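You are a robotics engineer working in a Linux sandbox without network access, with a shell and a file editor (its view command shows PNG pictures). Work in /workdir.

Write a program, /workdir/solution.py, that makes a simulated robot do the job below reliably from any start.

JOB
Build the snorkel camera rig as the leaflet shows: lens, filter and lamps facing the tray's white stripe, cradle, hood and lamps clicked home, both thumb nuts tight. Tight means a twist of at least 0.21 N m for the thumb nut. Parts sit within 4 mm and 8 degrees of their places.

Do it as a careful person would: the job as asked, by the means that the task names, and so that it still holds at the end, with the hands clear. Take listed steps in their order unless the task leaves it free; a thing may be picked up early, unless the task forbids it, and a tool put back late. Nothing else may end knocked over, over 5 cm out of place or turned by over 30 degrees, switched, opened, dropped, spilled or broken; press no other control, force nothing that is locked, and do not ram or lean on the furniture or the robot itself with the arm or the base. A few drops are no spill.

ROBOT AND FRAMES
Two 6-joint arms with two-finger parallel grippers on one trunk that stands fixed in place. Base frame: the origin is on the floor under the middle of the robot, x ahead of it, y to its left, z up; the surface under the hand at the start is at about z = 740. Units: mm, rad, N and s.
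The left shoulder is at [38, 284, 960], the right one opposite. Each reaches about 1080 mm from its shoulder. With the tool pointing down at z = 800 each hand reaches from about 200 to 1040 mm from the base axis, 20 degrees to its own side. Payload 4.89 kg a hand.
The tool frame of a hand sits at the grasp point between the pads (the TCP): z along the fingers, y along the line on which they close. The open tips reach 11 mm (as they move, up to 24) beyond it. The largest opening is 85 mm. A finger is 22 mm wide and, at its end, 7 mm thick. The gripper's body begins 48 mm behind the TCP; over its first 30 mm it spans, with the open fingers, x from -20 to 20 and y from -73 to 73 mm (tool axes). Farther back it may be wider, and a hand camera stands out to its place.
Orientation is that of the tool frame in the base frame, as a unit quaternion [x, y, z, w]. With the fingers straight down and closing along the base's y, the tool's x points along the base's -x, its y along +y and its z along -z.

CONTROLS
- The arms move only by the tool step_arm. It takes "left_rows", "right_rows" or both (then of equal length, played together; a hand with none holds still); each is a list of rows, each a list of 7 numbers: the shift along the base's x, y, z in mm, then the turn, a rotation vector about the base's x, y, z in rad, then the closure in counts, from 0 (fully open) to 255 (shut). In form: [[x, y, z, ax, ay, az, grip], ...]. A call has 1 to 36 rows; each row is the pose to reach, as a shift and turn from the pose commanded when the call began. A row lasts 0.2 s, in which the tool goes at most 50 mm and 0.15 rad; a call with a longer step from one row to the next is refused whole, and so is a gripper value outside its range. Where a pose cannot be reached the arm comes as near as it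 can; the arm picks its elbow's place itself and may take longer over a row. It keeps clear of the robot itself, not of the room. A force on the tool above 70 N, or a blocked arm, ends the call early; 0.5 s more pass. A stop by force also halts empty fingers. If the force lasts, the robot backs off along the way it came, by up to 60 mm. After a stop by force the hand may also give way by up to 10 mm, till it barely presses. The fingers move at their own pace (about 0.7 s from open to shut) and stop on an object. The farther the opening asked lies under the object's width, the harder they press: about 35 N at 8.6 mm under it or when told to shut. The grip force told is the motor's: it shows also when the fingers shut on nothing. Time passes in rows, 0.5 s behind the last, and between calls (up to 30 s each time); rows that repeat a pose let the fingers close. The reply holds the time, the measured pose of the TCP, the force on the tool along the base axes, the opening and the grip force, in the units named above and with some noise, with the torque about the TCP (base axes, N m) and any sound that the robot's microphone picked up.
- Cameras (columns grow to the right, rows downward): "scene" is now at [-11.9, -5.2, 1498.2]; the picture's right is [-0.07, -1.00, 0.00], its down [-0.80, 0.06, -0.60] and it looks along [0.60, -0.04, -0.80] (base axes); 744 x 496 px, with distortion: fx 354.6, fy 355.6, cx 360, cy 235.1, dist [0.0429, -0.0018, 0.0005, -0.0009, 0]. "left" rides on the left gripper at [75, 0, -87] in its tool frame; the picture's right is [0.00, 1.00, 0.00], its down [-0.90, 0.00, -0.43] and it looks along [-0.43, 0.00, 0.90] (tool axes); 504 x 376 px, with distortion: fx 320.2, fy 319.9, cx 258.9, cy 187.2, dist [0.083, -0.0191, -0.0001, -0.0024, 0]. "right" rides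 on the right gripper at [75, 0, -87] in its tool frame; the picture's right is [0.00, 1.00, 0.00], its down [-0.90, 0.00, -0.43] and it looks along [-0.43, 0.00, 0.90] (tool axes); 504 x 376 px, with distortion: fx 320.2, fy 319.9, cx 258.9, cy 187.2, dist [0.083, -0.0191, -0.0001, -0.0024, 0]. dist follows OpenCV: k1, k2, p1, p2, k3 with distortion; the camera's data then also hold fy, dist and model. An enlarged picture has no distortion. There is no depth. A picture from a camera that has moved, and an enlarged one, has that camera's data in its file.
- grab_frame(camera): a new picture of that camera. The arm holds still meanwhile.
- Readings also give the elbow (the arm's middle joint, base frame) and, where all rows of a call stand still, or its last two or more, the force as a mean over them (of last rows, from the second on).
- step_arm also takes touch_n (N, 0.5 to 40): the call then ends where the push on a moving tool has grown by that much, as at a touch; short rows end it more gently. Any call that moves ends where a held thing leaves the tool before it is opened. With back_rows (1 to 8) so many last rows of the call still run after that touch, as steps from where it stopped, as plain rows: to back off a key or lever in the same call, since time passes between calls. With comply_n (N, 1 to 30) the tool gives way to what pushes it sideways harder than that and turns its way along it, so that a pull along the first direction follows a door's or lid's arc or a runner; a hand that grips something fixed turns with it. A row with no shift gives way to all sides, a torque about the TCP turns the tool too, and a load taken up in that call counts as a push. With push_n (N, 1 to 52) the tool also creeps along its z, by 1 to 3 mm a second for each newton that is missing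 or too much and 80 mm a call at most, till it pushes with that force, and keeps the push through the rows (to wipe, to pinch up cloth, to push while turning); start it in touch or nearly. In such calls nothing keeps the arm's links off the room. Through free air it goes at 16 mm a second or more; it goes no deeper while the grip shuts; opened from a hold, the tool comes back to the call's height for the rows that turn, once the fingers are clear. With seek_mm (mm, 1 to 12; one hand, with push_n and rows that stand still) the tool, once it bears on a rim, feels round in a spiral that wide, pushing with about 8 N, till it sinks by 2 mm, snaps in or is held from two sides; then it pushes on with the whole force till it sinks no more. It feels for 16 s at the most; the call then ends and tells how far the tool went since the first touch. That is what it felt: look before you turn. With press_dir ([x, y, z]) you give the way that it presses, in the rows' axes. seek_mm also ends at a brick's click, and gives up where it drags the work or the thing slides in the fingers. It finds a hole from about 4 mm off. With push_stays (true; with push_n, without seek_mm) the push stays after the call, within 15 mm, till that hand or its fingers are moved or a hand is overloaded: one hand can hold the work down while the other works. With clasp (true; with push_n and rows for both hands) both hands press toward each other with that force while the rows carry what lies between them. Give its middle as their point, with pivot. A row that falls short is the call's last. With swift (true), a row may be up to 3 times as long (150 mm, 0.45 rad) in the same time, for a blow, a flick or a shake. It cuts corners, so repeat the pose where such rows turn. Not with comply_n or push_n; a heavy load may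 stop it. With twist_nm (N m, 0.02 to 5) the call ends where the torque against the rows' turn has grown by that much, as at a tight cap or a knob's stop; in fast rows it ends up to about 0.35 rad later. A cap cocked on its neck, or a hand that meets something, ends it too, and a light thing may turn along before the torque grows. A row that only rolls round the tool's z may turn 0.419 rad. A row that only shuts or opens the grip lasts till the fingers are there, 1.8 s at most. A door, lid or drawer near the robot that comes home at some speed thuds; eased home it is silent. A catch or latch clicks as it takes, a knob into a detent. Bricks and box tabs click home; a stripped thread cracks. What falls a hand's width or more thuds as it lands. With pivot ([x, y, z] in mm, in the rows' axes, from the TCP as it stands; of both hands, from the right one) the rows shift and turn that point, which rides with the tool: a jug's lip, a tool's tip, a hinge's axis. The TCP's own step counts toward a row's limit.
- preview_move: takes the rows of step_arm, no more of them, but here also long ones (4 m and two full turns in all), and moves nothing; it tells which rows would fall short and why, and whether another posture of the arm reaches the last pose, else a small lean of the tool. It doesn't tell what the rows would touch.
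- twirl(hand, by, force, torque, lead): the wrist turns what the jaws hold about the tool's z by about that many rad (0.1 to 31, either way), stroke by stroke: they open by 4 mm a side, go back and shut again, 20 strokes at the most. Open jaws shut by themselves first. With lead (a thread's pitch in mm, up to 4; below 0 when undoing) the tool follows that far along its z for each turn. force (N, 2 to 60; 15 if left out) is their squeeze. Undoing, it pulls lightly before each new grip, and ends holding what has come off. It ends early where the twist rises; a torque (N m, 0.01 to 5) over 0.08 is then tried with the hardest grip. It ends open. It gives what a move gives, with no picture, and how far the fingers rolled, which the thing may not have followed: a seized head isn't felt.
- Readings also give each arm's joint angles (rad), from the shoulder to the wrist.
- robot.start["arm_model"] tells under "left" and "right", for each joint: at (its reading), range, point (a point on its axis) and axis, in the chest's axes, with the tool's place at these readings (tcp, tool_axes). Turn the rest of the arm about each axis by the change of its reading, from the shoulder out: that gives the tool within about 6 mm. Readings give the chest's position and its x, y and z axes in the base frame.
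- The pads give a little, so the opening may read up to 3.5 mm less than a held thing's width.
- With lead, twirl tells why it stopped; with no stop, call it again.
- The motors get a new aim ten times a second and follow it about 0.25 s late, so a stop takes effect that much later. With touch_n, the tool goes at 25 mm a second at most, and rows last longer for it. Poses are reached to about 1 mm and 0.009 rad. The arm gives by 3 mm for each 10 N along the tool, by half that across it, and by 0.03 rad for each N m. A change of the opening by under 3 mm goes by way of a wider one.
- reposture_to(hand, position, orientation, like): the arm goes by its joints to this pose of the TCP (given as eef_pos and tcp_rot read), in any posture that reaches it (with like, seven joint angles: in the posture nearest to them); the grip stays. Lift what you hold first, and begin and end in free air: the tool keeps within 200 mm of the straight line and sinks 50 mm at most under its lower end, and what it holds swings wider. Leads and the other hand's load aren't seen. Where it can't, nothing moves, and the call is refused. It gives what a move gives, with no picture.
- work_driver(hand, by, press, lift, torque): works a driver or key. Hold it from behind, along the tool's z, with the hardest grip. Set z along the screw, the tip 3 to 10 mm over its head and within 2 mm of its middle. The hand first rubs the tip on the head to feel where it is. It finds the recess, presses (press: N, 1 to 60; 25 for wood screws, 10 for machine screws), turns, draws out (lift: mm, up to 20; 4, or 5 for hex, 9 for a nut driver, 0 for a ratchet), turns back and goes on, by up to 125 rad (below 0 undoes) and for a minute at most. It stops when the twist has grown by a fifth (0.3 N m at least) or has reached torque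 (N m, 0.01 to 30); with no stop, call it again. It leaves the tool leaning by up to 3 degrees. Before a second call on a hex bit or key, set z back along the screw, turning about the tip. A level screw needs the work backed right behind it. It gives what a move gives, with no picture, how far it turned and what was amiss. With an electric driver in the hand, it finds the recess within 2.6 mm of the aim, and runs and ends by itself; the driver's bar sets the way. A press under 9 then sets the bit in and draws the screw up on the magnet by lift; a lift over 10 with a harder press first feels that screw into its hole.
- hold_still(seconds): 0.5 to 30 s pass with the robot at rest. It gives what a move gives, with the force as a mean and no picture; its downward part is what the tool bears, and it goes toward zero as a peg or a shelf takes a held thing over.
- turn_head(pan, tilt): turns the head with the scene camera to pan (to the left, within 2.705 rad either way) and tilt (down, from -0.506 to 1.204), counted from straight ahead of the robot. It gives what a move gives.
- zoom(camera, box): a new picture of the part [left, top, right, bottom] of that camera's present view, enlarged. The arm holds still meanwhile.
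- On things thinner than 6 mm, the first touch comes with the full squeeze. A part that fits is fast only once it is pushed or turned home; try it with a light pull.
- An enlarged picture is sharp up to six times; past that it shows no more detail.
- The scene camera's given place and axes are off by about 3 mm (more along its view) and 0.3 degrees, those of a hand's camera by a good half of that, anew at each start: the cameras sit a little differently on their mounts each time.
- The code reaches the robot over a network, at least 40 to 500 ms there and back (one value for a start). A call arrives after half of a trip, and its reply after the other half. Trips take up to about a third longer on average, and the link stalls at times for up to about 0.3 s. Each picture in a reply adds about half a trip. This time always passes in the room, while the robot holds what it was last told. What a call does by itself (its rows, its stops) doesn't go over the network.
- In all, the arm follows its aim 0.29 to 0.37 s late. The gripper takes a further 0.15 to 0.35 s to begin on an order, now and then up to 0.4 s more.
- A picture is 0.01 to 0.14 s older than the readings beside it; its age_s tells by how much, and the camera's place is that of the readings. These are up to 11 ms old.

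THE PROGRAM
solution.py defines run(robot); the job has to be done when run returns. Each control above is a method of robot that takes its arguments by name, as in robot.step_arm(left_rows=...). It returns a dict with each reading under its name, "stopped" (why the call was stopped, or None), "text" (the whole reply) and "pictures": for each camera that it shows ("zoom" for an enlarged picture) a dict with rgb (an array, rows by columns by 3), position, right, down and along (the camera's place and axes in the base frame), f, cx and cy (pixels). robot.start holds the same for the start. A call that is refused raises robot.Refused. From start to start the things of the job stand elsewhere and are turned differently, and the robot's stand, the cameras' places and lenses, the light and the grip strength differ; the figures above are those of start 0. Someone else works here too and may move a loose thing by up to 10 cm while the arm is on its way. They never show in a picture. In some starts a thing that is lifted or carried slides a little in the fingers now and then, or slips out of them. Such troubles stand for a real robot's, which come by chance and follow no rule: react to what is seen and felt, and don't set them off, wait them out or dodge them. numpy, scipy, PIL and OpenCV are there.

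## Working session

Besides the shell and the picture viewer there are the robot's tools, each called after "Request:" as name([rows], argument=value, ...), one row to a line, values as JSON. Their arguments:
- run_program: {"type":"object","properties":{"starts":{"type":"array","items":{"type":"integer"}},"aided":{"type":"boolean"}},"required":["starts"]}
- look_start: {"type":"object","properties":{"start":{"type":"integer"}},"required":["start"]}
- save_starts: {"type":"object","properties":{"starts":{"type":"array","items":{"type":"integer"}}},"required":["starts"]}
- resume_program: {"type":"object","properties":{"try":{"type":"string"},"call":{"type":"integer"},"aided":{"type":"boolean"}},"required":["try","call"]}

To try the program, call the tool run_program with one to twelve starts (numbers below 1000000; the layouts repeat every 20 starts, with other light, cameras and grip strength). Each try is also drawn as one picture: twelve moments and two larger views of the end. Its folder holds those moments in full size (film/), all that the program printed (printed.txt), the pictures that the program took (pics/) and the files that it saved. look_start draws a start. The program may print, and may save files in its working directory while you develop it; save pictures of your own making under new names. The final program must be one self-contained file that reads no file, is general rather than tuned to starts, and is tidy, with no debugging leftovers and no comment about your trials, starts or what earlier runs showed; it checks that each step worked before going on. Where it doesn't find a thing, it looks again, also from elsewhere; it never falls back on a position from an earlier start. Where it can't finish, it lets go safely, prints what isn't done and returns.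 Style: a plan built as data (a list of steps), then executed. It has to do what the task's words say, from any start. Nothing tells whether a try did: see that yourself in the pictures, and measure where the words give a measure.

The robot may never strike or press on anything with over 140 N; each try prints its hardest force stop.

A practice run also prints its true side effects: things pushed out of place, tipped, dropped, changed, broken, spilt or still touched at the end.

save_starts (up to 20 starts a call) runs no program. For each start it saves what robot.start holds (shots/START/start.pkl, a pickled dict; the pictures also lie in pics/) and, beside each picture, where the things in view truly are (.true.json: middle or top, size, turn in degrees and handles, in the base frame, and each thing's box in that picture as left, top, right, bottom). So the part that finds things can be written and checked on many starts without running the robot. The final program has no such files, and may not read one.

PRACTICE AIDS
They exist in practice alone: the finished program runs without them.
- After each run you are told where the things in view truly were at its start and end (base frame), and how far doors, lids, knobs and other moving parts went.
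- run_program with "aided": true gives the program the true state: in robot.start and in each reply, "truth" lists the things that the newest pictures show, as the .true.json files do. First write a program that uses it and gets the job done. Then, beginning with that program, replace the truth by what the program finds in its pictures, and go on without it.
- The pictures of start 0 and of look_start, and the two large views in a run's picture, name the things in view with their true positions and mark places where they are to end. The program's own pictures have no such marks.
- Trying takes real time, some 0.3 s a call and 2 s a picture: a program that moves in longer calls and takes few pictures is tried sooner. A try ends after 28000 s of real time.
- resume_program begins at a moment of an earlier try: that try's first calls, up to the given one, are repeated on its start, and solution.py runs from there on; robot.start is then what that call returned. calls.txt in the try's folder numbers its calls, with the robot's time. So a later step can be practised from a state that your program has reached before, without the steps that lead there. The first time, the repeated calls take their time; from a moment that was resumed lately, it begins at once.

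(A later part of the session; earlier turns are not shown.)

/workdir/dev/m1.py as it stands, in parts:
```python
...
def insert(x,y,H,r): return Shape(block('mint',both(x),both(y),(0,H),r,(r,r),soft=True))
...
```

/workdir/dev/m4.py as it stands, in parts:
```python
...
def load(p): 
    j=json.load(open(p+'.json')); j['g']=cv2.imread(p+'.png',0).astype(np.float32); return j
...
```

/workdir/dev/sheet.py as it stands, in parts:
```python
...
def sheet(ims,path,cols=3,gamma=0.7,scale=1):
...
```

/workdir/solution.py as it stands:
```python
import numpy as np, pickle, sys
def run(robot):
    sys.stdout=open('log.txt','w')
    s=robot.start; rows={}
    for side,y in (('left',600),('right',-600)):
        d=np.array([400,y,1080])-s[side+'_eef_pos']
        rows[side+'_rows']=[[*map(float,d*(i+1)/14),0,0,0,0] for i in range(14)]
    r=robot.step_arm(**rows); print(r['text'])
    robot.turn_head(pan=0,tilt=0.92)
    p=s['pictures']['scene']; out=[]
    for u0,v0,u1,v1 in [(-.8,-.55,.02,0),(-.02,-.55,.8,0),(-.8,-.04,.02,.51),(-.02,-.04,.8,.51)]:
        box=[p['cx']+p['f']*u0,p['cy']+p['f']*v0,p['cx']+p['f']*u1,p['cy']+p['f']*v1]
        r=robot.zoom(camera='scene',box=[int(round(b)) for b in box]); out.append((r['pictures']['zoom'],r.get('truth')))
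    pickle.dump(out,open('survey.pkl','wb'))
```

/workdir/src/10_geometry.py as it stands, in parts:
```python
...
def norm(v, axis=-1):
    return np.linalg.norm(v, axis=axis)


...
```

Request:
run_program(starts=[6,7,8,9,10,11,12,13], aided=true)

```text
start 6: the program ran to its end; ended at 6 s after 6 calls; force stops 0; side effects: none; picture: runs/016_start6/film.png
truly, at the start (base frame, mm): camera tray middle [669.0, 10.0, 822.0], turned -90.0 degrees; snorkel camera middle [477.0, 14.0, 761.0], turned -169.0 degrees; anti-fog insert middle [753.0, 374.0, 766.0], turned -91.0 degrees; dive filter middle [714.0, 375.0, 775.0], turned -91.0 degrees; bridge bar middle [842.0, 91.0, 745.0], turned -91.0 degrees; trim weight middle [575.0, -75.0, 746.0], turned -116.0 degrees; hand grip middle [773.0, -27.0, 776.0], turned -81.0 degrees; foam float middle [446.0, -69.0, 754.0], turned 68.0 degrees; trim weight middle [736.0, -385.0, 746.0], turned 38.0 degrees; hand grip middle [732.0, -176.0, 776.0], turned -164.0 degrees; foam float middle [903.0, -306.0, 754.0], turned 22.0 degrees; housing cradle middle [451.0, 217.0, 752.0], turned -30.0 degrees; housing hood middle [926.0, 298.0, 771.0], turned -142.0 degrees; thumb nut middle [734.0, -242.0, 747.0], turned 147.0 degrees; dive lamp middle [942.0, -424.0, 761.0], turned -6.0 degrees; thumb nut middle [615.0, -312.0, 747.0], turned 38.0 degrees
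truly, at the end (base frame, mm): camera tray middle [669.0, 10.0, 822.0], turned -90.0 degrees; snorkel camera middle [477.0, 14.0, 761.0], turned -169.0 degrees; anti-fog insert middle [753.0, 374.0, 766.0], turned -91.0 degrees; dive filter middle [714.0, 375.0, 775.0], turned -91.0 degrees; bridge bar middle [842.0, 91.0, 745.0], turned -91.0 degrees; trim weight middle [575.0, -75.0, 746.0], turned -116.0 degrees; hand grip middle [773.0, -27.0, 776.0], turned -81.0 degrees; foam float middle [446.0, -69.0, 754.0], turned 68.0 degrees; trim weight middle [736.0, -385.0, 746.0], turned 38.0 degrees; hand grip middle [732.0, -176.0, 776.0], turned -164.0 degrees; foam float middle [903.0, -306.0, 754.0], turned 22.0 degrees; housing cradle middle [451.0, 217.0, 752.0], turned -30.0 degrees; housing hood middle [926.0, 298.0, 771.0], turned -142.0 degrees; thumb nut middle [734.0, -242.0, 747.0], turned 147.0 degrees; dive lamp middle [942.0, -424.0, 761.0], turned -6.0 degrees; thumb nut middle [615.0, -312.0, 747.0], turned 38.0 degrees

start 7: the program ran to its end; ended at 8 s after 6 calls; force stops 0; side effects: none; picture: runs/016_start7/film.png
truly, at the start (base frame, mm): camera tray middle [548.0, -54.0, 822.0], turned 9.0 degrees; snorkel camera middle [407.0, 172.0, 761.0], turned -158.0 degrees; anti-fog insert middle [709.0, 316.0, 766.0], turned -83.0 degrees; dive filter middle [671.0, 311.0, 775.0], turned -83.0 degrees; bridge bar middle [806.0, 30.0, 745.0], turned -99.0 degrees; trim weight middle [436.0, -195.0, 746.0], turned -158.0 degrees; hand grip middle [513.0, -239.0, 776.0], turned -16.0 degrees; foam float middle [597.0, -200.0, 754.0], turned -169.0 degrees; trim weight middle [749.0, -256.0, 746.0], turned -62.0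 degrees; hand grip middle [874.0, -306.0, 776.0], turned -61.0 degrees; foam float middle [697.0, -375.0, 754.0], turned -101.0 degrees; housing cradle middle [597.0, 82.0, 752.0], turned -62.0 degrees; housing hood middle [560.0, 298.0, 771.0], turned -15.0 degrees; thumb nut middle [660.0, -202.0, 747.0], turned 170.0 degrees; dive lamp middle [777.0, -457.0, 761.0], turned 80.0 degrees; thumb nut middle [685.0, -257.0, 747.0], turned 141.0 degrees
truly, at the end (base frame, mm): camera tray middle [548.0, -54.0, 822.0], turned 9.0 degrees; snorkel camera middle [407.0, 172.0, 761.0], turned -158.0 degrees; anti-fog insert middle [709.0, 316.0, 766.0], turned -83.0 degrees; dive filter middle [671.0, 311.0, 775.0], turned -83.0 degrees; bridge bar middle [806.0, 30.0, 745.0], turned -99.0 degrees; trim weight middle [436.0, -195.0, 746.0], turned -158.0 degrees; hand grip middle [513.0, -239.0, 776.0], turned -16.0 degrees; foam float middle [597.0, -200.0, 754.0], turned -169.0 degrees; trim weight middle [749.0, -256.0, 746.0], turned -62.0 degrees; hand grip middle [874.0, -306.0, 776.0], turned -61.0 degrees; foam float middle [697.0, -375.0, 754.0], turned -101.0 degrees; housing cradle middle [597.0, 82.0, 752.0], turned -62.0 degrees; housing hood middle [560.0, 298.0, 771.0], turned -15.0 degrees; thumb nut middle [660.0, -202.0, 747.0], turned 170.0 degrees; dive lamp middle [777.0, -457.0, 761.0], turned 80.0 degrees; thumb nut middle [685.0, -257.0, 747.0], turned 141.0 degrees

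start 8: the program ran to its end; ended at 8 s after 6 calls; force stops 0; side effects: none; picture: runs/016_start8/film.png
truly, at the start (base frame, mm): camera tray middle [719.0, 60.0, 822.0], turned -90.0 degrees; snorkel camera middle [678.0, 288.0, 761.0], turned 102.0 degrees; anti-fog insert middle [718.0, 384.0, 766.0], turned -101.0 degrees; dive filter middle [681.0, 391.0, 775.0], turned -101.0 degrees; bridge bar middle [844.0, 124.0, 745.0], turned -90.0 degrees; trim weight middle [675.0, -140.0, 746.0], turned -103.0 degrees; hand grip middle [873.0, -332.0, 776.0], turned -179.0 degrees; foam float middle [816.0, -419.0, 754.0], turned 40.0 degrees; trim weight middle [616.0, -21.0, 746.0], turned -113.0 degrees; hand grip middle [762.0, -247.0, 776.0], turned 122.0 degrees; foam float middle [512.0, -18.0, 754.0], turned -174.0 degrees; housing cradle middle [552.0, 131.0, 752.0], turned -8.0 degrees; housing hood middle [740.0, 516.0, 771.0], turned 148.0 degrees; thumb nut middle [949.0, -218.0, 747.0], turned 43.0 degrees; dive lamp middle [834.0, -239.0, 761.0], turned 95.0 degrees; thumb nut middle [765.0, -154.0, 747.0], turned -32.0 degrees
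truly, at the end (base frame, mm): camera tray middle [719.0, 60.0, 822.0], turned -90.0 degrees; snorkel camera middle [678.0, 288.0, 761.0], turned 102.0 degrees; anti-fog insert middle [718.0, 384.0, 766.0], turned -101.0 degrees; dive filter middle [681.0, 391.0, 775.0], turned -101.0 degrees; bridge bar middle [844.0, 124.0, 745.0], turned -90.0 degrees; trim weight middle [675.0, -140.0, 746.0], turned -103.0 degrees; hand grip middle [873.0, -332.0, 776.0], turned -179.0 degrees; foam float middle [816.0, -419.0, 754.0], turned 40.0 degrees; trim weight middle [616.0, -21.0, 746.0], turned -113.0 degrees; hand grip middle [762.0, -247.0, 776.0], turned 122.0 degrees; foam float middle [512.0, -18.0, 754.0], turned -174.0 degrees; housing cradle middle [552.0, 131.0, 752.0], turned -8.0 degrees; housing hood middle [740.0, 516.0, 771.0], turned 148.0 degrees; thumb nut middle [949.0, -218.0, 747.0], turned 43.0 degrees; dive lamp middle [834.0, -239.0, 761.0], turned 95.0 degrees; thumb nut middle [765.0, -154.0, 747.0], turned -32.0 degrees

start 9: the program ran to its end; ended at 6 s after 6 calls; force stops 0; side effects: none; picture: runs/016_start9/film.png
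truly, at the start (base frame, mm): camera tray middle [487.0, 13.0, 822.0], turned 68.0 degrees; snorkel camera middle [685.0, 259.0, 761.0], turned 112.0 degrees; anti-fog insert middle [772.0, 377.0, 766.0], turned -75.0 degrees; dive filter middle [735.0, 367.0, 775.0], turned -75.0 degrees; bridge bar middle [732.0, -16.0, 745.0], turned -89.0 degrees; trim weight middle [664.0, -54.0, 746.0], turned 107.0 degrees; hand grip middle [776.0, -208.0, 776.0], turned -162.0 degrees; foam float middle [646.0, 42.0, 754.0], turned -102.0 degrees; trim weight middle [541.0, -337.0, 746.0], turned 59.0 degrees; hand grip middle [726.0, -292.0, 776.0], turned -59.0 degrees; foam float middle [511.0, -208.0, 754.0], turned -14.0 degrees; housing cradle middle [644.0, 142.0, 752.0], turned 8.0 degrees; housing hood middle [428.0, 322.0, 771.0], turned 97.0 degrees; thumb nut middle [850.0, -352.0, 747.0], turned -72.0 degrees; dive lamp middle [640.0, -139.0, 761.0], turned 20.0 degrees; thumb nut middle [661.0, -454.0, 747.0], turned -75.0 degrees
truly, at the end (base frame, mm): camera tray middle [487.0, 13.0, 822.0], turned 68.0 degrees; snorkel camera middle [685.0, 259.0, 761.0], turned 112.0 degrees; anti-fog insert middle [772.0, 377.0, 766.0], turned -75.0 degrees; dive filter middle [735.0, 367.0, 775.0], turned -75.0 degrees; bridge bar middle [732.0, -16.0, 745.0], turned -89.0 degrees; trim weight middle [664.0, -54.0, 746.0], turned 107.0 degrees; hand grip middle [776.0, -208.0, 776.0], turned -162.0 degrees; foam float middle [646.0, 42.0, 754.0], turned -102.0 degrees; trim weight middle [541.0, -337.0, 746.0], turned 59.0 degrees; hand grip middle [726.0, -292.0, 776.0], turned -59.0 degrees; foam float middle [511.0, -208.0, 754.0], turned -14.0 degrees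; housing cradle middle [644.0, 142.0, 752.0], turned 8.0 degrees; housing hood middle [428.0, 322.0, 771.0], turned 97.0 degrees; thumb nut middle [850.0, -352.0, 747.0], turned -72.0 degrees; dive lamp middle [640.0, -139.0, 761.0], turned 20.0 degrees; thumb nut middle [661.0, -454.0, 747.0], turned -75.0 degrees

start 10: the program ran to its end; ended at 6 s after 6 calls; force stops 0; side effects: none; picture: runs/016_start10/film.png
truly, at the start (base frame, mm): camera tray middle [554.0, 37.0, 822.0], turned -4.0 degrees; snorkel camera middle [828.0, 375.0, 761.0], turned -92.0 degrees; anti-fog insert middle [717.0, 288.0, 766.0], turned -88.0 degrees; dive filter middle [679.0, 287.0, 775.0], turned -88.0 degrees; bridge bar middle [735.0, -177.0, 745.0], turned 83.0 degrees; trim weight middle [993.0, -242.0, 746.0], turned 43.0 degrees; hand grip middle [457.0, -377.0, 776.0], turned 32.0 degrees; foam float middle [590.0, -389.0, 754.0], turned 33.0 degrees; trim weight middle [497.0, -506.0, 746.0], turned -24.0 degrees; hand grip middle [613.0, -72.0, 776.0], turned 91.0 degrees; foam float middle [986.0, -330.0, 754.0], turned 98.0 degrees; housing cradle middle [534.0, 156.0, 752.0], turned -165.0 degrees; housing hood middle [522.0, 313.0, 771.0], turned 100.0 degrees; thumb nut middle [558.0, -113.0, 747.0], turned 81.0 degrees; dive lamp middle [774.0, -482.0, 761.0], turned 16.0 degrees; thumb nut middle [585.0, -172.0, 747.0], turned 119.0 degrees
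truly, at the end (base frame, mm): camera tray middle [554.0, 37.0, 822.0], turned -4.0 degrees; snorkel camera middle [828.0, 375.0, 761.0], turned -92.0 degrees; anti-fog insert middle [717.0, 288.0, 766.0], turned -88.0 degrees; dive filter middle [679.0, 287.0, 775.0], turned -88.0 degrees; bridge bar middle [735.0, -177.0, 745.0], turned 83.0 degrees; trim weight middle [993.0, -242.0, 746.0], turned 43.0 degrees; hand grip middle [457.0, -377.0, 776.0], turned 32.0 degrees; foam float middle [590.0, -389.0, 754.0], turned 33.0 degrees; trim weight middle [497.0, -506.0, 746.0], turned -24.0 degrees; hand grip middle [613.0, -72.0, 776.0], turned 91.0 degrees; foam float middle [986.0, -330.0, 754.0], turned 98.0 degrees; housing cradle middle [534.0, 156.0, 752.0], turned -165.0 degrees; housing hood middle [522.0, 313.0, 771.0], turned 100.0 degrees; thumb nut middle [558.0, -113.0, 747.0], turned 81.0 degrees; dive lamp middle [774.0, -482.0, 761.0], turned 16.0 degrees; thumb nut middle [585.0, -172.0, 747.0], turned 119.0 degrees

start 11: the program ran to its end; ended at 6 s after 6 calls; force stops 0; side effects: none; picture: runs/016_start11/film.png
truly, at the start (base frame, mm): camera tray middle [579.0, -53.0, 822.0], turned -76.0 degrees; snorkel camera middle [735.0, 77.0, 761.0], turned 76.0 degrees; anti-fog insert middle [735.0, 239.0, 766.0], turned -65.0 degrees; dive filter middle [700.0, 223.0, 775.0], turned -65.0 degrees; bridge bar middle [823.0, -138.0, 745.0], turned 83.0 degrees; trim weight middle [567.0, -305.0, 746.0], turned -38.0 degrees; hand grip middle [904.0, -279.0, 776.0], turned -60.0 degrees; foam float middle [788.0, -366.0, 754.0], turned -70.0 degrees; trim weight middle [717.0, -192.0, 746.0], turned -47.0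 degrees; hand grip middle [756.0, -7.0, 776.0], turned 177.0 degrees; foam float middle [545.0, -418.0, 754.0], turned 168.0 degrees; housing cradle middle [541.0, 380.0, 752.0], turned 117.0 degrees; housing hood middle [538.0, 172.0, 771.0], turned -103.0 degrees; thumb nut middle [684.0, -471.0, 747.0], turned -40.0 degrees; dive lamp middle [761.0, -506.0, 761.0], turned 42.0 degrees; thumb nut middle [691.0, -317.0, 747.0], turned -109.0 degrees
truly, at the end (base frame, mm): camera tray middle [579.0, -53.0, 822.0], turned -76.0 degrees; snorkel camera middle [735.0, 77.0, 761.0], turned 76.0 degrees; anti-fog insert middle [735.0, 239.0, 766.0], turned -65.0 degrees; dive filter middle [700.0, 223.0, 775.0], turned -65.0 degrees; bridge bar middle [823.0, -138.0, 745.0], turned 83.0 degrees; trim weight middle [567.0, -305.0, 746.0], turned -38.0 degrees; hand grip middle [904.0, -279.0, 776.0], turned -60.0 degrees; foam float middle [788.0, -366.0, 754.0], turned -70.0 degrees; trim weight middle [717.0, -192.0, 746.0], turned -47.0 degrees; hand grip middle [756.0, -7.0, 776.0], turned 177.0 degrees; foam float middle [545.0, -418.0, 754.0], turned 168.0 degrees; housing cradle middle [541.0, 380.0, 752.0], turned 117.0 degrees; housing hood middle [538.0, 172.0, 771.0], turned -103.0 degrees; thumb nut middle [684.0, -471.0, 747.0], turned -40.0 degrees; dive lamp middle [761.0, -506.0, 761.0], turned 42.0 degrees; thumb nut middle [691.0, -317.0, 747.0], turned -109.0 degrees

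start 12: the program ran to its end; ended at 6 s after 6 calls; force stops 0; side effects: none; picture: runs/016_start12/film.png
truly, at the start (base frame, mm): camera tray middle [505.0, -2.0, 822.0], turned 6.0 degrees; snorkel camera middle [695.0, -66.0, 761.0], turned 87.0 degrees; anti-fog insert middle [673.0, 132.0, 766.0], turned -90.0 degrees; dive filter middle [634.0, 132.0, 775.0], turned -90.0 degrees; bridge bar middle [753.0, 2.0, 745.0], turned 92.0 degrees; trim weight middle [464.0, -402.0, 746.0], turned -12.0 degrees; hand grip middle [476.0, -171.0, 776.0], turned 22.0 degrees; foam float middle [595.0, -185.0, 754.0], turned 4.0 degrees; trim weight middle [688.0, -148.0, 746.0], turned 23.0 degrees; hand grip middle [699.0, -567.0, 776.0], turned 122.0 degrees; foam float middle [730.0, -234.0, 754.0], turned 160.0 degrees; housing cradle middle [455.0, 141.0, 752.0], turned 67.0 degrees; housing hood middle [646.0, 325.0, 771.0], turned 118.0 degrees; thumb nut middle [387.0, -458.0, 747.0], turned 139.0 degrees; dive lamp middle [617.0, -400.0, 761.0], turned -174.0 degrees; thumb nut middle [696.0, -423.0, 747.0], turned 101.0 degrees
truly, at the end (base frame, mm): camera tray middle [505.0, -2.0, 822.0], turned 6.0 degrees; snorkel camera middle [695.0, -66.0, 761.0], turned 87.0 degrees; anti-fog insert middle [673.0, 132.0, 766.0], turned -90.0 degrees; dive filter middle [634.0, 132.0, 775.0], turned -90.0 degrees; bridge bar middle [753.0, 2.0, 745.0], turned 92.0 degrees; trim weight middle [464.0, -402.0, 746.0], turned -12.0 degrees; hand grip middle [476.0, -171.0, 776.0], turned 22.0 degrees; foam float middle [595.0, -185.0, 754.0], turned 4.0 degrees; trim weight middle [688.0, -148.0, 746.0], turned 23.0 degrees;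 hand grip middle [699.0, -567.0, 776.0], turned 122.0 degrees; foam float middle [730.0, -234.0, 754.0], turned 160.0 degrees; housing cradle middle [455.0, 141.0, 752.0], turned 67.0 degrees; housing hood middle [646.0, 325.0, 771.0], turned 118.0 degrees; thumb nut middle [387.0, -458.0, 747.0], turned 139.0 degrees; dive lamp middle [617.0, -400.0, 761.0], turned -174.0 degrees; thumb nut middle [696.0, -423.0, 747.0], turned 101.0 degrees

start 13: the program ran to its end; ended at 5 s after 6 calls; force stops 0; side effects: none; picture: runs/016_start13/film.png
truly, at the start (base frame, mm): camera tray middle [669.0, 10.0, 822.0], turned -90.0 degrees; snorkel camera middle [449.0, 235.0, 761.0], turned 152.0 degrees; anti-fog insert middle [818.0, 282.0, 766.0], turned -101.0 degrees; dive filter middle [781.0, 289.0, 775.0], turned -101.0 degrees; bridge bar middle [819.0, 41.0, 745.0], turned 92.0 degrees; trim weight middle [440.0, -154.0, 746.0], turned 19.0 degrees; hand grip middle [649.0, -202.0, 776.0], turned 154.0 degrees; foam float middle [731.0, -204.0, 754.0], turned 142.0 degrees; trim weight middle [826.0, -237.0, 746.0], turned -35.0 degrees; hand grip middle [702.0, -393.0, 776.0], turned -141.0 degrees; foam float middle [529.0, -30.0, 754.0], turned -177.0 degrees; housing cradle middle [809.0, 407.0, 752.0], turned 170.0 degrees; housing hood middle [606.0, 242.0, 771.0], turned -151.0 degrees; thumb nut middle [816.0, -151.0, 747.0], turned 46.0 degrees; dive lamp middle [965.0, -327.0, 761.0], turned 68.0 degrees; thumb nut middle [529.0, -247.0, 747.0], turned 67.0 degrees
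truly, at the end (base frame, mm): camera tray middle [669.0, 10.0, 822.0], turned -90.0 degrees; snorkel camera middle [449.0, 235.0, 761.0], turned 152.0 degrees; anti-fog insert middle [818.0, 282.0, 766.0], turned -101.0 degrees; dive filter middle [781.0, 289.0, 775.0], turned -101.0 degrees; bridge bar middle [819.0, 41.0, 745.0], turned 92.0 degrees; trim weight middle [440.0, -154.0, 746.0], turned 19.0 degrees; hand grip middle [649.0, -202.0, 776.0], turned 154.0 degrees; foam float middle [731.0, -204.0, 754.0], turned 142.0 degrees; trim weight middle [826.0, -237.0, 746.0], turned -35.0 degrees; hand grip middle [702.0, -393.0, 776.0], turned -141.0 degrees; foam float middle [529.0, -30.0, 754.0], turned -177.0 degrees; housing cradle middle [809.0, 407.0, 752.0], turned 170.0 degrees; housing hood middle [606.0, 242.0, 771.0], turned -151.0 degrees; thumb nut middle [816.0, -151.0, 747.0], turned 46.0 degrees; dive lamp middle [965.0, -327.0, 761.0], turned 68.0 degrees; thumb nut middle [529.0, -247.0, 747.0], turned 67.0 degrees
```

Request:
run_program(starts=[14,15,16,17,18,19], aided=true)

```text
start 14: the program ran to its end; ended at 5 s after 6 calls; force stops 0; side effects: none; picture: runs/017_start14/film.png
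truly, at the start (base frame, mm): camera tray middle [619.0, 60.0, 822.0], turned -90.0 degrees; snorkel camera middle [671.0, 280.0, 761.0], turned -87.0 degrees; anti-fog insert middle [698.0, 405.0, 766.0], turned -114.0 degrees; dive filter middle [663.0, 421.0, 775.0], turned -114.0 degrees; bridge bar middle [718.0, 69.0, 745.0], turned -98.0 degrees; trim weight middle [826.0, -198.0, 746.0], turned -48.0 degrees; hand grip middle [641.0, -435.0, 776.0], turned 151.0 degrees; foam float middle [457.0, -107.0, 754.0], turned 78.0 degrees; trim weight middle [356.0, -131.0, 746.0], turned 179.0 degrees; hand grip middle [711.0, -126.0, 776.0], turned -1.0 degrees; foam float middle [697.0, -284.0, 754.0], turned 91.0 degrees; housing cradle middle [497.0, 263.0, 752.0], turned 3.0 degrees; housing hood middle [358.0, 298.0, 771.0], turned 115.0 degrees; thumb nut middle [702.0, -199.0, 747.0], turned -52.0 degrees; dive lamp middle [777.0, -331.0, 761.0], turned -87.0 degrees; thumb nut middle [834.0, -293.0, 747.0], turned -100.0 degrees
truly, at the end (base frame, mm): camera tray middle [619.0, 60.0, 822.0], turned -90.0 degrees; snorkel camera middle [671.0, 280.0, 761.0], turned -87.0 degrees; anti-fog insert middle [698.0, 405.0, 766.0], turned -114.0 degrees; dive filter middle [663.0, 421.0, 775.0], turned -114.0 degrees; bridge bar middle [718.0, 69.0, 745.0], turned -98.0 degrees; trim weight middle [826.0, -198.0, 746.0], turned -48.0 degrees; hand grip middle [641.0, -435.0, 776.0], turned 151.0 degrees; foam float middle [457.0, -107.0, 754.0], turned 78.0 degrees; trim weight middle [356.0, -131.0, 746.0], turned 179.0 degrees; hand grip middle [711.0, -126.0, 776.0], turned -1.0 degrees; foam float middle [697.0, -284.0, 754.0], turned 91.0 degrees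; housing cradle middle [497.0, 263.0, 752.0], turned 3.0 degrees; housing hood middle [358.0, 298.0, 771.0], turned 115.0 degrees; thumb nut middle [702.0, -199.0, 747.0], turned -52.0 degrees; dive lamp middle [777.0, -331.0, 761.0], turned -87.0 degrees; thumb nut middle [834.0, -293.0, 747.0], turned -100.0 degrees

start 15: the program ran to its end; ended at 7 s after 6 calls; force stops 0; side effects: none; picture: runs/017_start15/film.png
truly, at the start (base frame, mm): camera tray middle [430.0, 2.0, 822.0], turned 159.0 degrees; snorkel camera middle [545.0, 469.0, 761.0], turned -67.0 degrees; anti-fog insert middle [760.0, 420.0, 766.0], turned -52.0 degrees; dive filter middle [730.0, 396.0, 775.0], turned -52.0 degrees; bridge bar middle [669.0, 109.0, 745.0], turned 111.0 degrees; trim weight middle [477.0, -245.0, 746.0], turned 102.0 degrees; hand grip middle [617.0, -87.0, 776.0], turned -74.0 degrees; foam float middle [692.0, -105.0, 754.0], turned 26.0 degrees; trim weight middle [652.0, -288.0, 746.0], turned -25.0 degrees; hand grip middle [692.0, -186.0, 776.0], turned 133.0 degrees; foam float middle [648.0, -430.0, 754.0], turned -97.0 degrees; housing cradle middle [426.0, 267.0, 752.0], turned -62.0 degrees; housing hood middle [424.0, 498.0, 771.0], turned 173.0 degrees; thumb nut middle [513.0, -343.0, 747.0], turned -67.0 degrees; dive lamp middle [777.0, -206.0, 761.0], turned -25.0 degrees; thumb nut middle [798.0, -315.0, 747.0], turned -120.0 degrees
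truly, at the end (base frame, mm): camera tray middle [430.0, 2.0, 822.0], turned 159.0 degrees; snorkel camera middle [545.0, 469.0, 761.0], turned -67.0 degrees; anti-fog insert middle [760.0, 420.0, 766.0], turned -52.0 degrees; dive filter middle [730.0, 396.0, 775.0], turned -52.0 degrees; bridge bar middle [669.0, 109.0, 745.0], turned 111.0 degrees; trim weight middle [477.0, -245.0, 746.0], turned 102.0 degrees; hand grip middle [617.0, -87.0, 776.0], turned -74.0 degrees; foam float middle [692.0, -105.0, 754.0], turned 26.0 degrees; trim weight middle [652.0, -288.0, 746.0], turned -25.0 degrees; hand grip middle [692.0, -186.0, 776.0], turned 133.0 degrees; foam float middle [648.0, -430.0, 754.0], turned -97.0 degrees; housing cradle middle [426.0, 267.0, 752.0], turned -62.0 degrees; housing hood middle [424.0, 498.0, 771.0], turned 173.0 degrees; thumb nut middle [513.0, -343.0, 747.0], turned -67.0 degrees; dive lamp middle [777.0, -206.0, 761.0], turned -25.0 degrees; thumb nut middle [798.0, -315.0, 747.0], turned -120.0 degrees

start 16: the program ran to its end; ended at 6 s after 6 calls; force stops 0; side effects: none; picture: runs/017_start16/film.png
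truly, at the start (base frame, mm): camera tray middle [669.0, -90.0, 822.0], turned -90.0 degrees; snorkel camera middle [757.0, 154.0, 761.0], turned 169.0 degrees; anti-fog insert middle [782.0, 231.0, 766.0], turned -91.0 degrees; dive filter middle [744.0, 232.0, 775.0], turned -91.0 degrees; bridge bar middle [743.0, -79.0, 745.0], turned -91.0 degrees; trim weight middle [564.0, -67.0, 746.0], turned 142.0 degrees; hand grip middle [778.0, -378.0, 776.0], turned -58.0 degrees; foam float middle [437.0, -356.0, 754.0], turned 117.0 degrees; trim weight middle [818.0, -475.0, 746.0], turned 32.0 degrees; hand grip middle [704.0, -324.0, 776.0], turned 132.0 degrees; foam float middle [660.0, -436.0, 754.0], turned 73.0 degrees; housing cradle middle [616.0, 159.0, 752.0], turned -65.0 degrees; housing hood middle [506.0, 273.0, 771.0], turned 5.0 degrees; thumb nut middle [515.0, -376.0, 747.0], turned -61.0 degrees; dive lamp middle [717.0, -562.0, 761.0], turned 144.0 degrees; thumb nut middle [540.0, -269.0, 747.0], turned 47.0 degrees
truly, at the end (base frame, mm): camera tray middle [669.0, -90.0, 822.0], turned -90.0 degrees; snorkel camera middle [757.0, 154.0, 761.0], turned 169.0 degrees; anti-fog insert middle [782.0, 231.0, 766.0], turned -91.0 degrees; dive filter middle [744.0, 232.0, 775.0], turned -91.0 degrees; bridge bar middle [743.0, -79.0, 745.0], turned -91.0 degrees; trim weight middle [564.0, -67.0, 746.0], turned 142.0 degrees; hand grip middle [778.0, -378.0, 776.0], turned -58.0 degrees; foam float middle [437.0, -356.0, 754.0], turned 117.0 degrees; trim weight middle [818.0, -475.0, 746.0], turned 32.0 degrees; hand grip middle [704.0, -324.0, 776.0], turned 132.0 degrees; foam float middle [660.0, -436.0, 754.0], turned 73.0 degrees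; housing cradle middle [616.0, 159.0, 752.0], turned -65.0 degrees; housing hood middle [506.0, 273.0, 771.0], turned 5.0 degrees; thumb nut middle [515.0, -376.0, 747.0], turned -61.0 degrees; dive lamp middle [717.0, -562.0, 761.0], turned 144.0 degrees; thumb nut middle [540.0, -269.0, 747.0], turned 47.0 degrees

start 17: the program ran to its end; ended at 5 s after 6 calls; force stops 0; side effects: none; picture: runs/017_start17/film.png
truly, at the start (base frame, mm): camera tray middle [625.0, 79.0, 822.0], turned 82.0 degrees; snorkel camera middle [758.0, 139.0, 761.0], turned -98.0 degrees; dive filter middle [795.0, 408.0, 775.0], turned -61.0 degrees; bridge bar middle [877.0, 96.0, 745.0], turned -78.0 degrees; trim weight middle [602.0, -387.0, 746.0], turned 144.0 degrees; hand grip middle [773.0, -18.0, 776.0], turned -45.0 degrees; foam float middle [783.0, -317.0, 754.0], turned 89.0 degrees; trim weight middle [608.0, -267.0, 746.0], turned 100.0 degrees; hand grip middle [909.0, -219.0, 776.0], turned -14.0 degrees; foam float middle [834.0, -126.0, 754.0], turned 120.0 degrees; housing cradle middle [506.0, 324.0, 752.0], turned -98.0 degrees; housing hood middle [686.0, 296.0, 771.0], turned 106.0 degrees; thumb nut middle [757.0, -182.0, 747.0], turned -25.0 degrees; dive lamp middle [703.0, -331.0, 761.0], turned -132.0 degrees; thumb nut middle [771.0, -469.0, 747.0], turned 92.0 degrees; dive lamp middle [783.0, 254.0, 761.0], turned 158.0 degrees
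truly, at the end (base frame, mm): camera tray middle [625.0, 79.0, 822.0], turned 82.0 degrees; snorkel camera middle [758.0, 139.0, 761.0], turned -98.0 degrees; dive filter middle [795.0, 408.0, 775.0], turned -61.0 degrees; bridge bar middle [877.0, 96.0, 745.0], turned -78.0 degrees; trim weight middle [602.0, -387.0, 746.0], turned 144.0 degrees; hand grip middle [773.0, -18.0, 776.0], turned -45.0 degrees; foam float middle [783.0, -317.0, 754.0], turned 89.0 degrees; trim weight middle [608.0, -267.0, 746.0], turned 100.0 degrees; hand grip middle [909.0, -219.0, 776.0], turned -14.0 degrees; foam float middle [834.0, -126.0, 754.0], turned 120.0 degrees; housing cradle middle [506.0, 324.0, 752.0], turned -98.0 degrees; housing hood middle [686.0, 296.0, 771.0], turned 106.0 degrees; thumb nut middle [757.0, -182.0, 747.0], turned -25.0 degrees; dive lamp middle [703.0, -331.0, 761.0], turned -132.0 degrees; thumb nut middle [771.0, -469.0, 747.0], turned 92.0 degrees; dive lamp middle [783.0, 254.0, 761.0], turned 158.0 degrees

start 18: the program ran to its end; ended at 7 s after 6 calls; force stops 0; side effects: none; picture: runs/017_start18/film.png
truly, at the start (base frame, mm): camera tray middle [487.0, 15.0, 822.0], turned 145.0 degrees; snorkel camera middle [746.0, 248.0, 761.0], turned 97.0 degrees; anti-fog insert middle [608.0, 292.0, 766.0], turned -78.0 degrees; dive filter middle [571.0, 284.0, 775.0], turned -78.0 degrees; bridge bar middle [682.0, 69.0, 745.0], turned 94.0 degrees; trim weight middle [687.0, -387.0, 746.0], turned -122.0 degrees; hand grip middle [808.0, -335.0, 776.0], turned -137.0 degrees; foam float middle [634.0, -194.0, 754.0], turned 148.0 degrees; trim weight middle [463.0, -386.0, 746.0], turned -70.0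 degrees; hand grip middle [697.0, -309.0, 776.0], turned 113.0 degrees; foam float middle [472.0, -261.0, 754.0], turned -38.0 degrees; housing cradle middle [853.0, 266.0, 752.0], turned -76.0 degrees; housing hood middle [592.0, 422.0, 771.0], turned 88.0 degrees; thumb nut middle [628.0, -275.0, 747.0], turned 92.0 degrees; dive lamp middle [622.0, -511.0, 761.0], turned 108.0 degrees; thumb nut middle [530.0, -156.0, 747.0], turned 24.0 degrees
truly, at the end (base frame, mm): camera tray middle [487.0, 15.0, 822.0], turned 145.0 degrees; snorkel camera middle [746.0, 248.0, 761.0], turned 97.0 degrees; anti-fog insert middle [608.0, 292.0, 766.0], turned -78.0 degrees; dive filter middle [571.0, 284.0, 775.0], turned -78.0 degrees; bridge bar middle [682.0, 69.0, 745.0], turned 94.0 degrees; trim weight middle [687.0, -387.0, 746.0], turned -122.0 degrees; hand grip middle [808.0, -335.0, 776.0], turned -137.0 degrees; foam float middle [634.0, -194.0, 754.0], turned 148.0 degrees; trim weight middle [463.0, -386.0, 746.0], turned -70.0 degrees; hand grip middle [697.0, -309.0, 776.0], turned 113.0 degrees; foam float middle [472.0, -261.0, 754.0], turned -38.0 degrees; housing cradle middle [853.0, 266.0, 752.0], turned -76.0 degrees; housing hood middle [592.0, 422.0, 771.0], turned 88.0 degrees; thumb nut middle [628.0, -275.0, 747.0], turned 92.0 degrees; dive lamp middle [622.0, -511.0, 761.0], turned 108.0 degrees; thumb nut middle [530.0, -156.0, 747.0], turned 24.0 degrees

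start 19: the program ran to its end; ended at 6 s after 6 calls; force stops 0; side effects: none; picture: runs/017_start19/film.png
truly, at the start (base frame, mm): camera tray middle [669.0, 60.0, 822.0], turned -90.0 degrees; snorkel camera middle [820.0, 422.0, 761.0], turned -89.0 degrees; anti-fog insert middle [738.0, 329.0, 766.0], turned -119.0 degrees; dive filter middle [705.0, 348.0, 775.0], turned -119.0 degrees; bridge bar middle [811.0, 78.0, 745.0], turned -72.0 degrees; trim weight middle [470.0, -151.0, 746.0], turned 77.0 degrees; hand grip middle [482.0, 44.0, 776.0], turned -121.0 degrees; foam float middle [556.0, 64.0, 754.0], turned 116.0 degrees; trim weight middle [760.0, -416.0, 746.0], turned 38.0 degrees; hand grip middle [493.0, -276.0, 776.0], turned -107.0 degrees; foam float middle [836.0, -302.0, 754.0], turned 61.0 degrees; housing cradle middle [546.0, 183.0, 752.0], turned -58.0 degrees; housing hood middle [544.0, 420.0, 771.0], turned -48.0 degrees; thumb nut middle [732.0, -305.0, 747.0], turned -137.0 degrees; dive lamp middle [766.0, -139.0, 761.0], turned -165.0 degrees; thumb nut middle [541.0, -214.0, 747.0], turned -130.0 degrees
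truly, at the end (base frame, mm): camera tray middle [669.0, 60.0, 822.0], turned -90.0 degrees; snorkel camera middle [820.0, 422.0, 761.0], turned -89.0 degrees; anti-fog insert middle [738.0, 329.0, 766.0], turned -119.0 degrees; dive filter middle [705.0, 348.0, 775.0], turned -119.0 degrees; bridge bar middle [811.0, 78.0, 745.0], turned -72.0 degrees; trim weight middle [470.0, -151.0, 746.0], turned 77.0 degrees; hand grip middle [482.0, 44.0, 776.0], turned -121.0 degrees; foam float middle [556.0, 64.0, 754.0], turned 116.0 degrees; trim weight middle [760.0, -416.0, 746.0], turned 38.0 degrees; hand grip middle [493.0, -276.0, 776.0], turned -107.0 degrees; foam float middle [836.0, -302.0, 754.0], turned 61.0 degrees; housing cradle middle [546.0, 183.0, 752.0], turned -58.0 degrees; housing hood middle [544.0, 420.0, 771.0], turned -48.0 degrees; thumb nut middle [732.0, -305.0, 747.0], turned -137.0 degrees; dive lamp middle [766.0, -139.0, 761.0], turned -165.0 degrees; thumb nut middle [541.0, -214.0, 747.0], turned -130.0 degrees
```

```bash
cd /workdir
cat > dev/data.py <<'EOF'
import pickle,glob,json,numpy as np
NAMES={'camera tray':'tray','snorkel camera':'camera','anti-fog insert':'insert','dive filter':'filter','bridge bar':'bar','trim weight':'weight','hand grip':'grip','foam float':'float','housing cradle':'cradle','housing hood':'hood','thumb nut':'nut','dive lamp':'lamp','filter block':'stand','leaflet':'leaflet'}
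def tiles(s):
    return pickle.load(open(glob.glob(f'/workdir/runs/01[567]_start{s}/survey.pkl')[0],'rb'))
def truth(s):
    al=[t for p,T in tiles(s) for t in T]
    for f in glob.glob(f'/workdir/shots/{s}/pics/*.true.json'):
        j=json.load(open(f)); al+=j if isinstance(j,list) else j.get('things',[])
    out=[]
    for t in al:
        if not any(o['name']==t['name'] and np.linalg.norm(np.subtract(o['centre'],t['centre']))<5 for o in out): out.append(t)
    return out
EOF
python3 - <<'EOF'
import sys; sys.path.insert(0,'dev')
from data import *; from sheet import *
for s in range(20):
    T=truth(s); print(s,len(T),[(t['centre'],t['yaw'],t['tilt'],t['size']) for t in T if t['name']=='leaflet'],[t['name'] for t in T if t['name'] not in NAMES])
t=tiles(0)
print({k:v for k,v in t[0][0].items() if k!='rgb'},t[0][0]['rgb'].shape)
print({k:v for k,v in t[3][0].items() if k!='rgb'})
sheet([p['rgb'] for p,_ in tiles(8)],'pics/a.png',cols=2,gamma=1)
EOF
```

```text
0 16 [] []
1 16 [] []
2 16 [] []
3 16 [] []
4 16 [] []
5 16 [] []
6 16 [] []
7 16 [] []
8 16 [] []
9 16 [] []
10 16 [] []
11 16 [] []
12 16 [] []
13 16 [] []
14 16 [] []
15 16 [] []
16 16 [] []
17 17 [] []
18 16 [] []
19 16 [] []
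{'position': array([-1.1500e+01, -1.0000e-01,  1.4985e+03]), 'right': array([-8.e-04, -1.e+00,  0.e+00]), 'down': array([-7.955e-01,  6.000e-04, -6.059e-01]), 'along': array([ 6.059e-01, -5.000e-04, -7.955e-01]), 'f': 922.8, 'cx': 722.3, 'cy': 500.4, 'age_s': 0.034} (500, 744, 3)
{'position': array([-1.1500e+01, -1.0000e-01,  1.4985e+03]), 'right': array([-8.e-04, -1.e+00,  0.e+00]), 'down': array([-7.955e-01,  6.000e-04, -6.059e-01]), 'along': array([ 6.059e-01, -5.000e-04, -7.955e-01]), 'f': 922.0, 'cx': 20.3, 'cy': 36.5, 'age_s': 0.036}
```

View /workdir/pics/a.png

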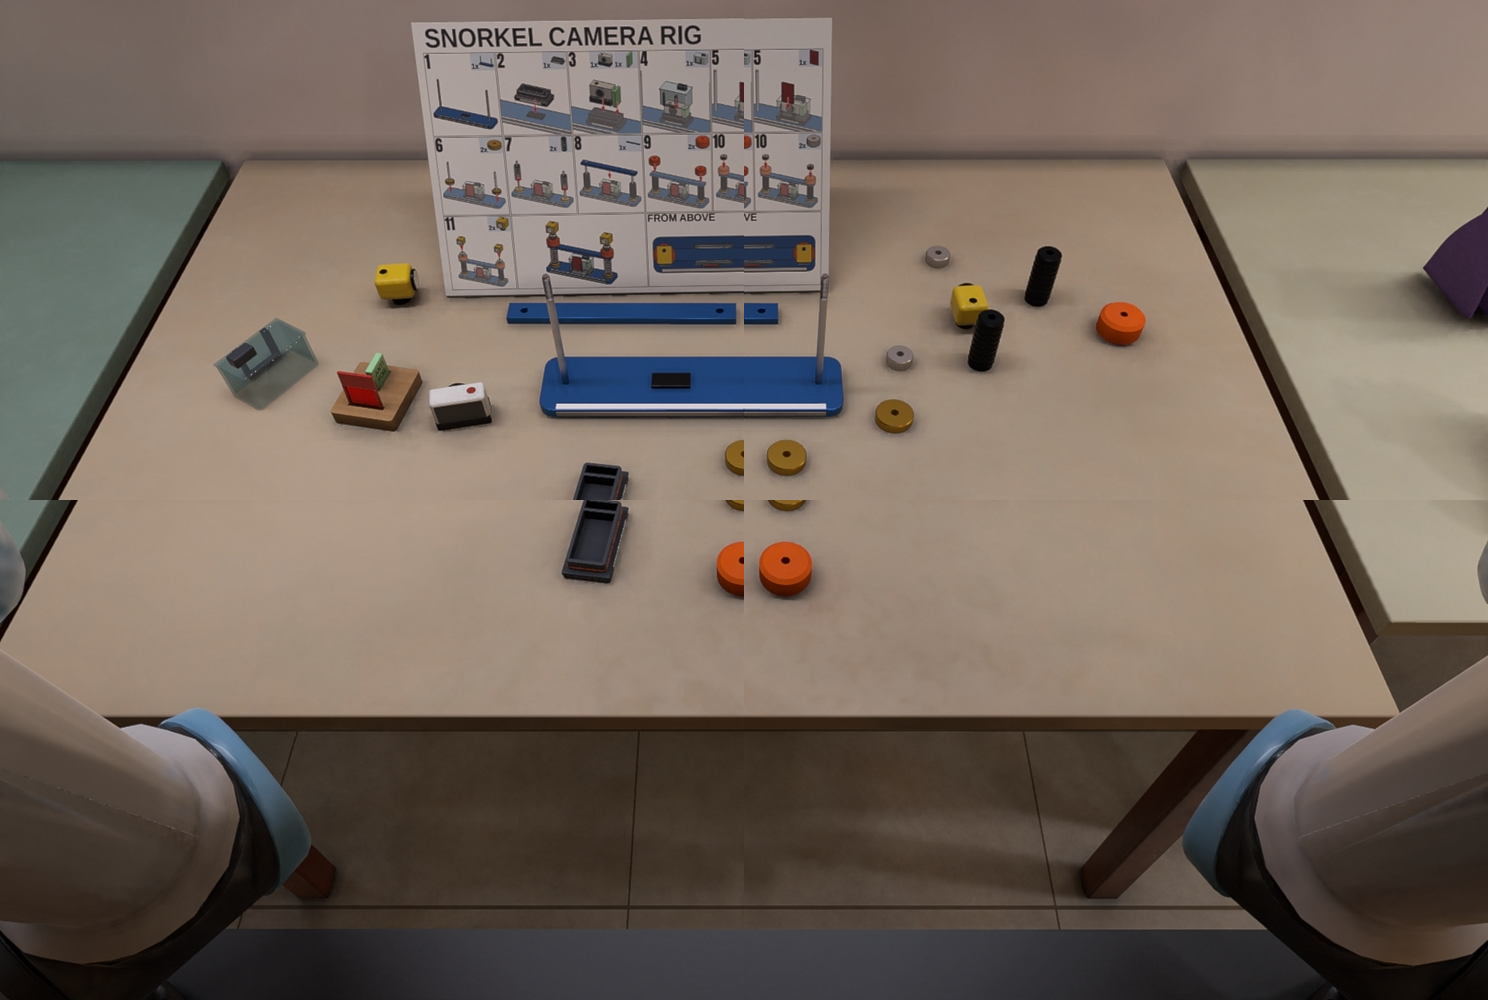

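```bash
cd /workdir && cat > dev/build.py <<'EOF'
import glob,sys
def source(upto='99'):
    return '\n\n'.join(open(f).read().strip('\n')+'\n' for f in sorted(glob.glob('/workdir/src/*.py')) if f.split('/')[-1][:2]<=upto)
def load(upto='99'):
    import types
    m=types.ModuleType('sol'); sys.modules['sol']=m
    open('/tmp/sol_%s.py'%upto,'w').write(source(upto))
    exec(compile(source(upto),'/tmp/sol_%s.py'%upto,'exec'),m.__dict__); return m
if __name__=='__main__':
    s=source()
    if len(sys.argv)>1: s+='\n\n'+open(sys.argv[1]).read()
    open('/workdir/solution.py','w').write(s); print(s.count('\n'),'lines')
EOF
cat >> src/30_fit.py <<'EOF'


def stitch(pictures):
    """One picture out of several enlarged ones of a camera that stood still."""
    f = pictures[0]["f"]
    spans = np.array([(np.array([(0, 0), p["rgb"].shape[1::-1]]) - (p["cx"], p["cy"])) * f / p["f"] for p in pictures])
    low, high = spans[:, 0].min(0), spans[:, 1].max(0)
    size = tuple((high - low).astype(int))
    total, weight = 0.0, 1e-9
    for picture, span in zip(pictures, spans):
        scale = f / picture["f"]
        warp = np.column_stack([np.eye(2) * scale, span[0] - low + (scale - 1) / 2])
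        inset = np.minimum.outer(*[np.minimum(np.arange(n), np.arange(n)[::-1]) for n in picture["rgb"].shape[:2]])
        share = cv2.warpAffine(inset.clip(0.01, 30).astype(np.float32) ** 2, warp, size)[..., None]
        total = total + share * cv2.warpAffine(picture["rgb"], warp, size, borderMode=cv2.BORDER_REPLICATE)
        weight = weight + share
    return dict(pictures[0], rgb=total / weight, cx=-low[0], cy=-low[1])
EOF
export OMP_NUM_THREADS=1 OPENBLAS_NUM_THREADS=1; python3 - <<'EOF'
import sys; sys.path.insert(0,'dev')
from data import *; from sheet import *; import build
m=build.load('30')
ims=[m.stitch([p for p,_ in tiles(s)])['rgb'][:800].astype(np.uint8) for s in range(20)]
sheet(ims,'pics/a.png',cols=4,gamma=1,scale=0.3)
EOF
```

```text
(no output)
```

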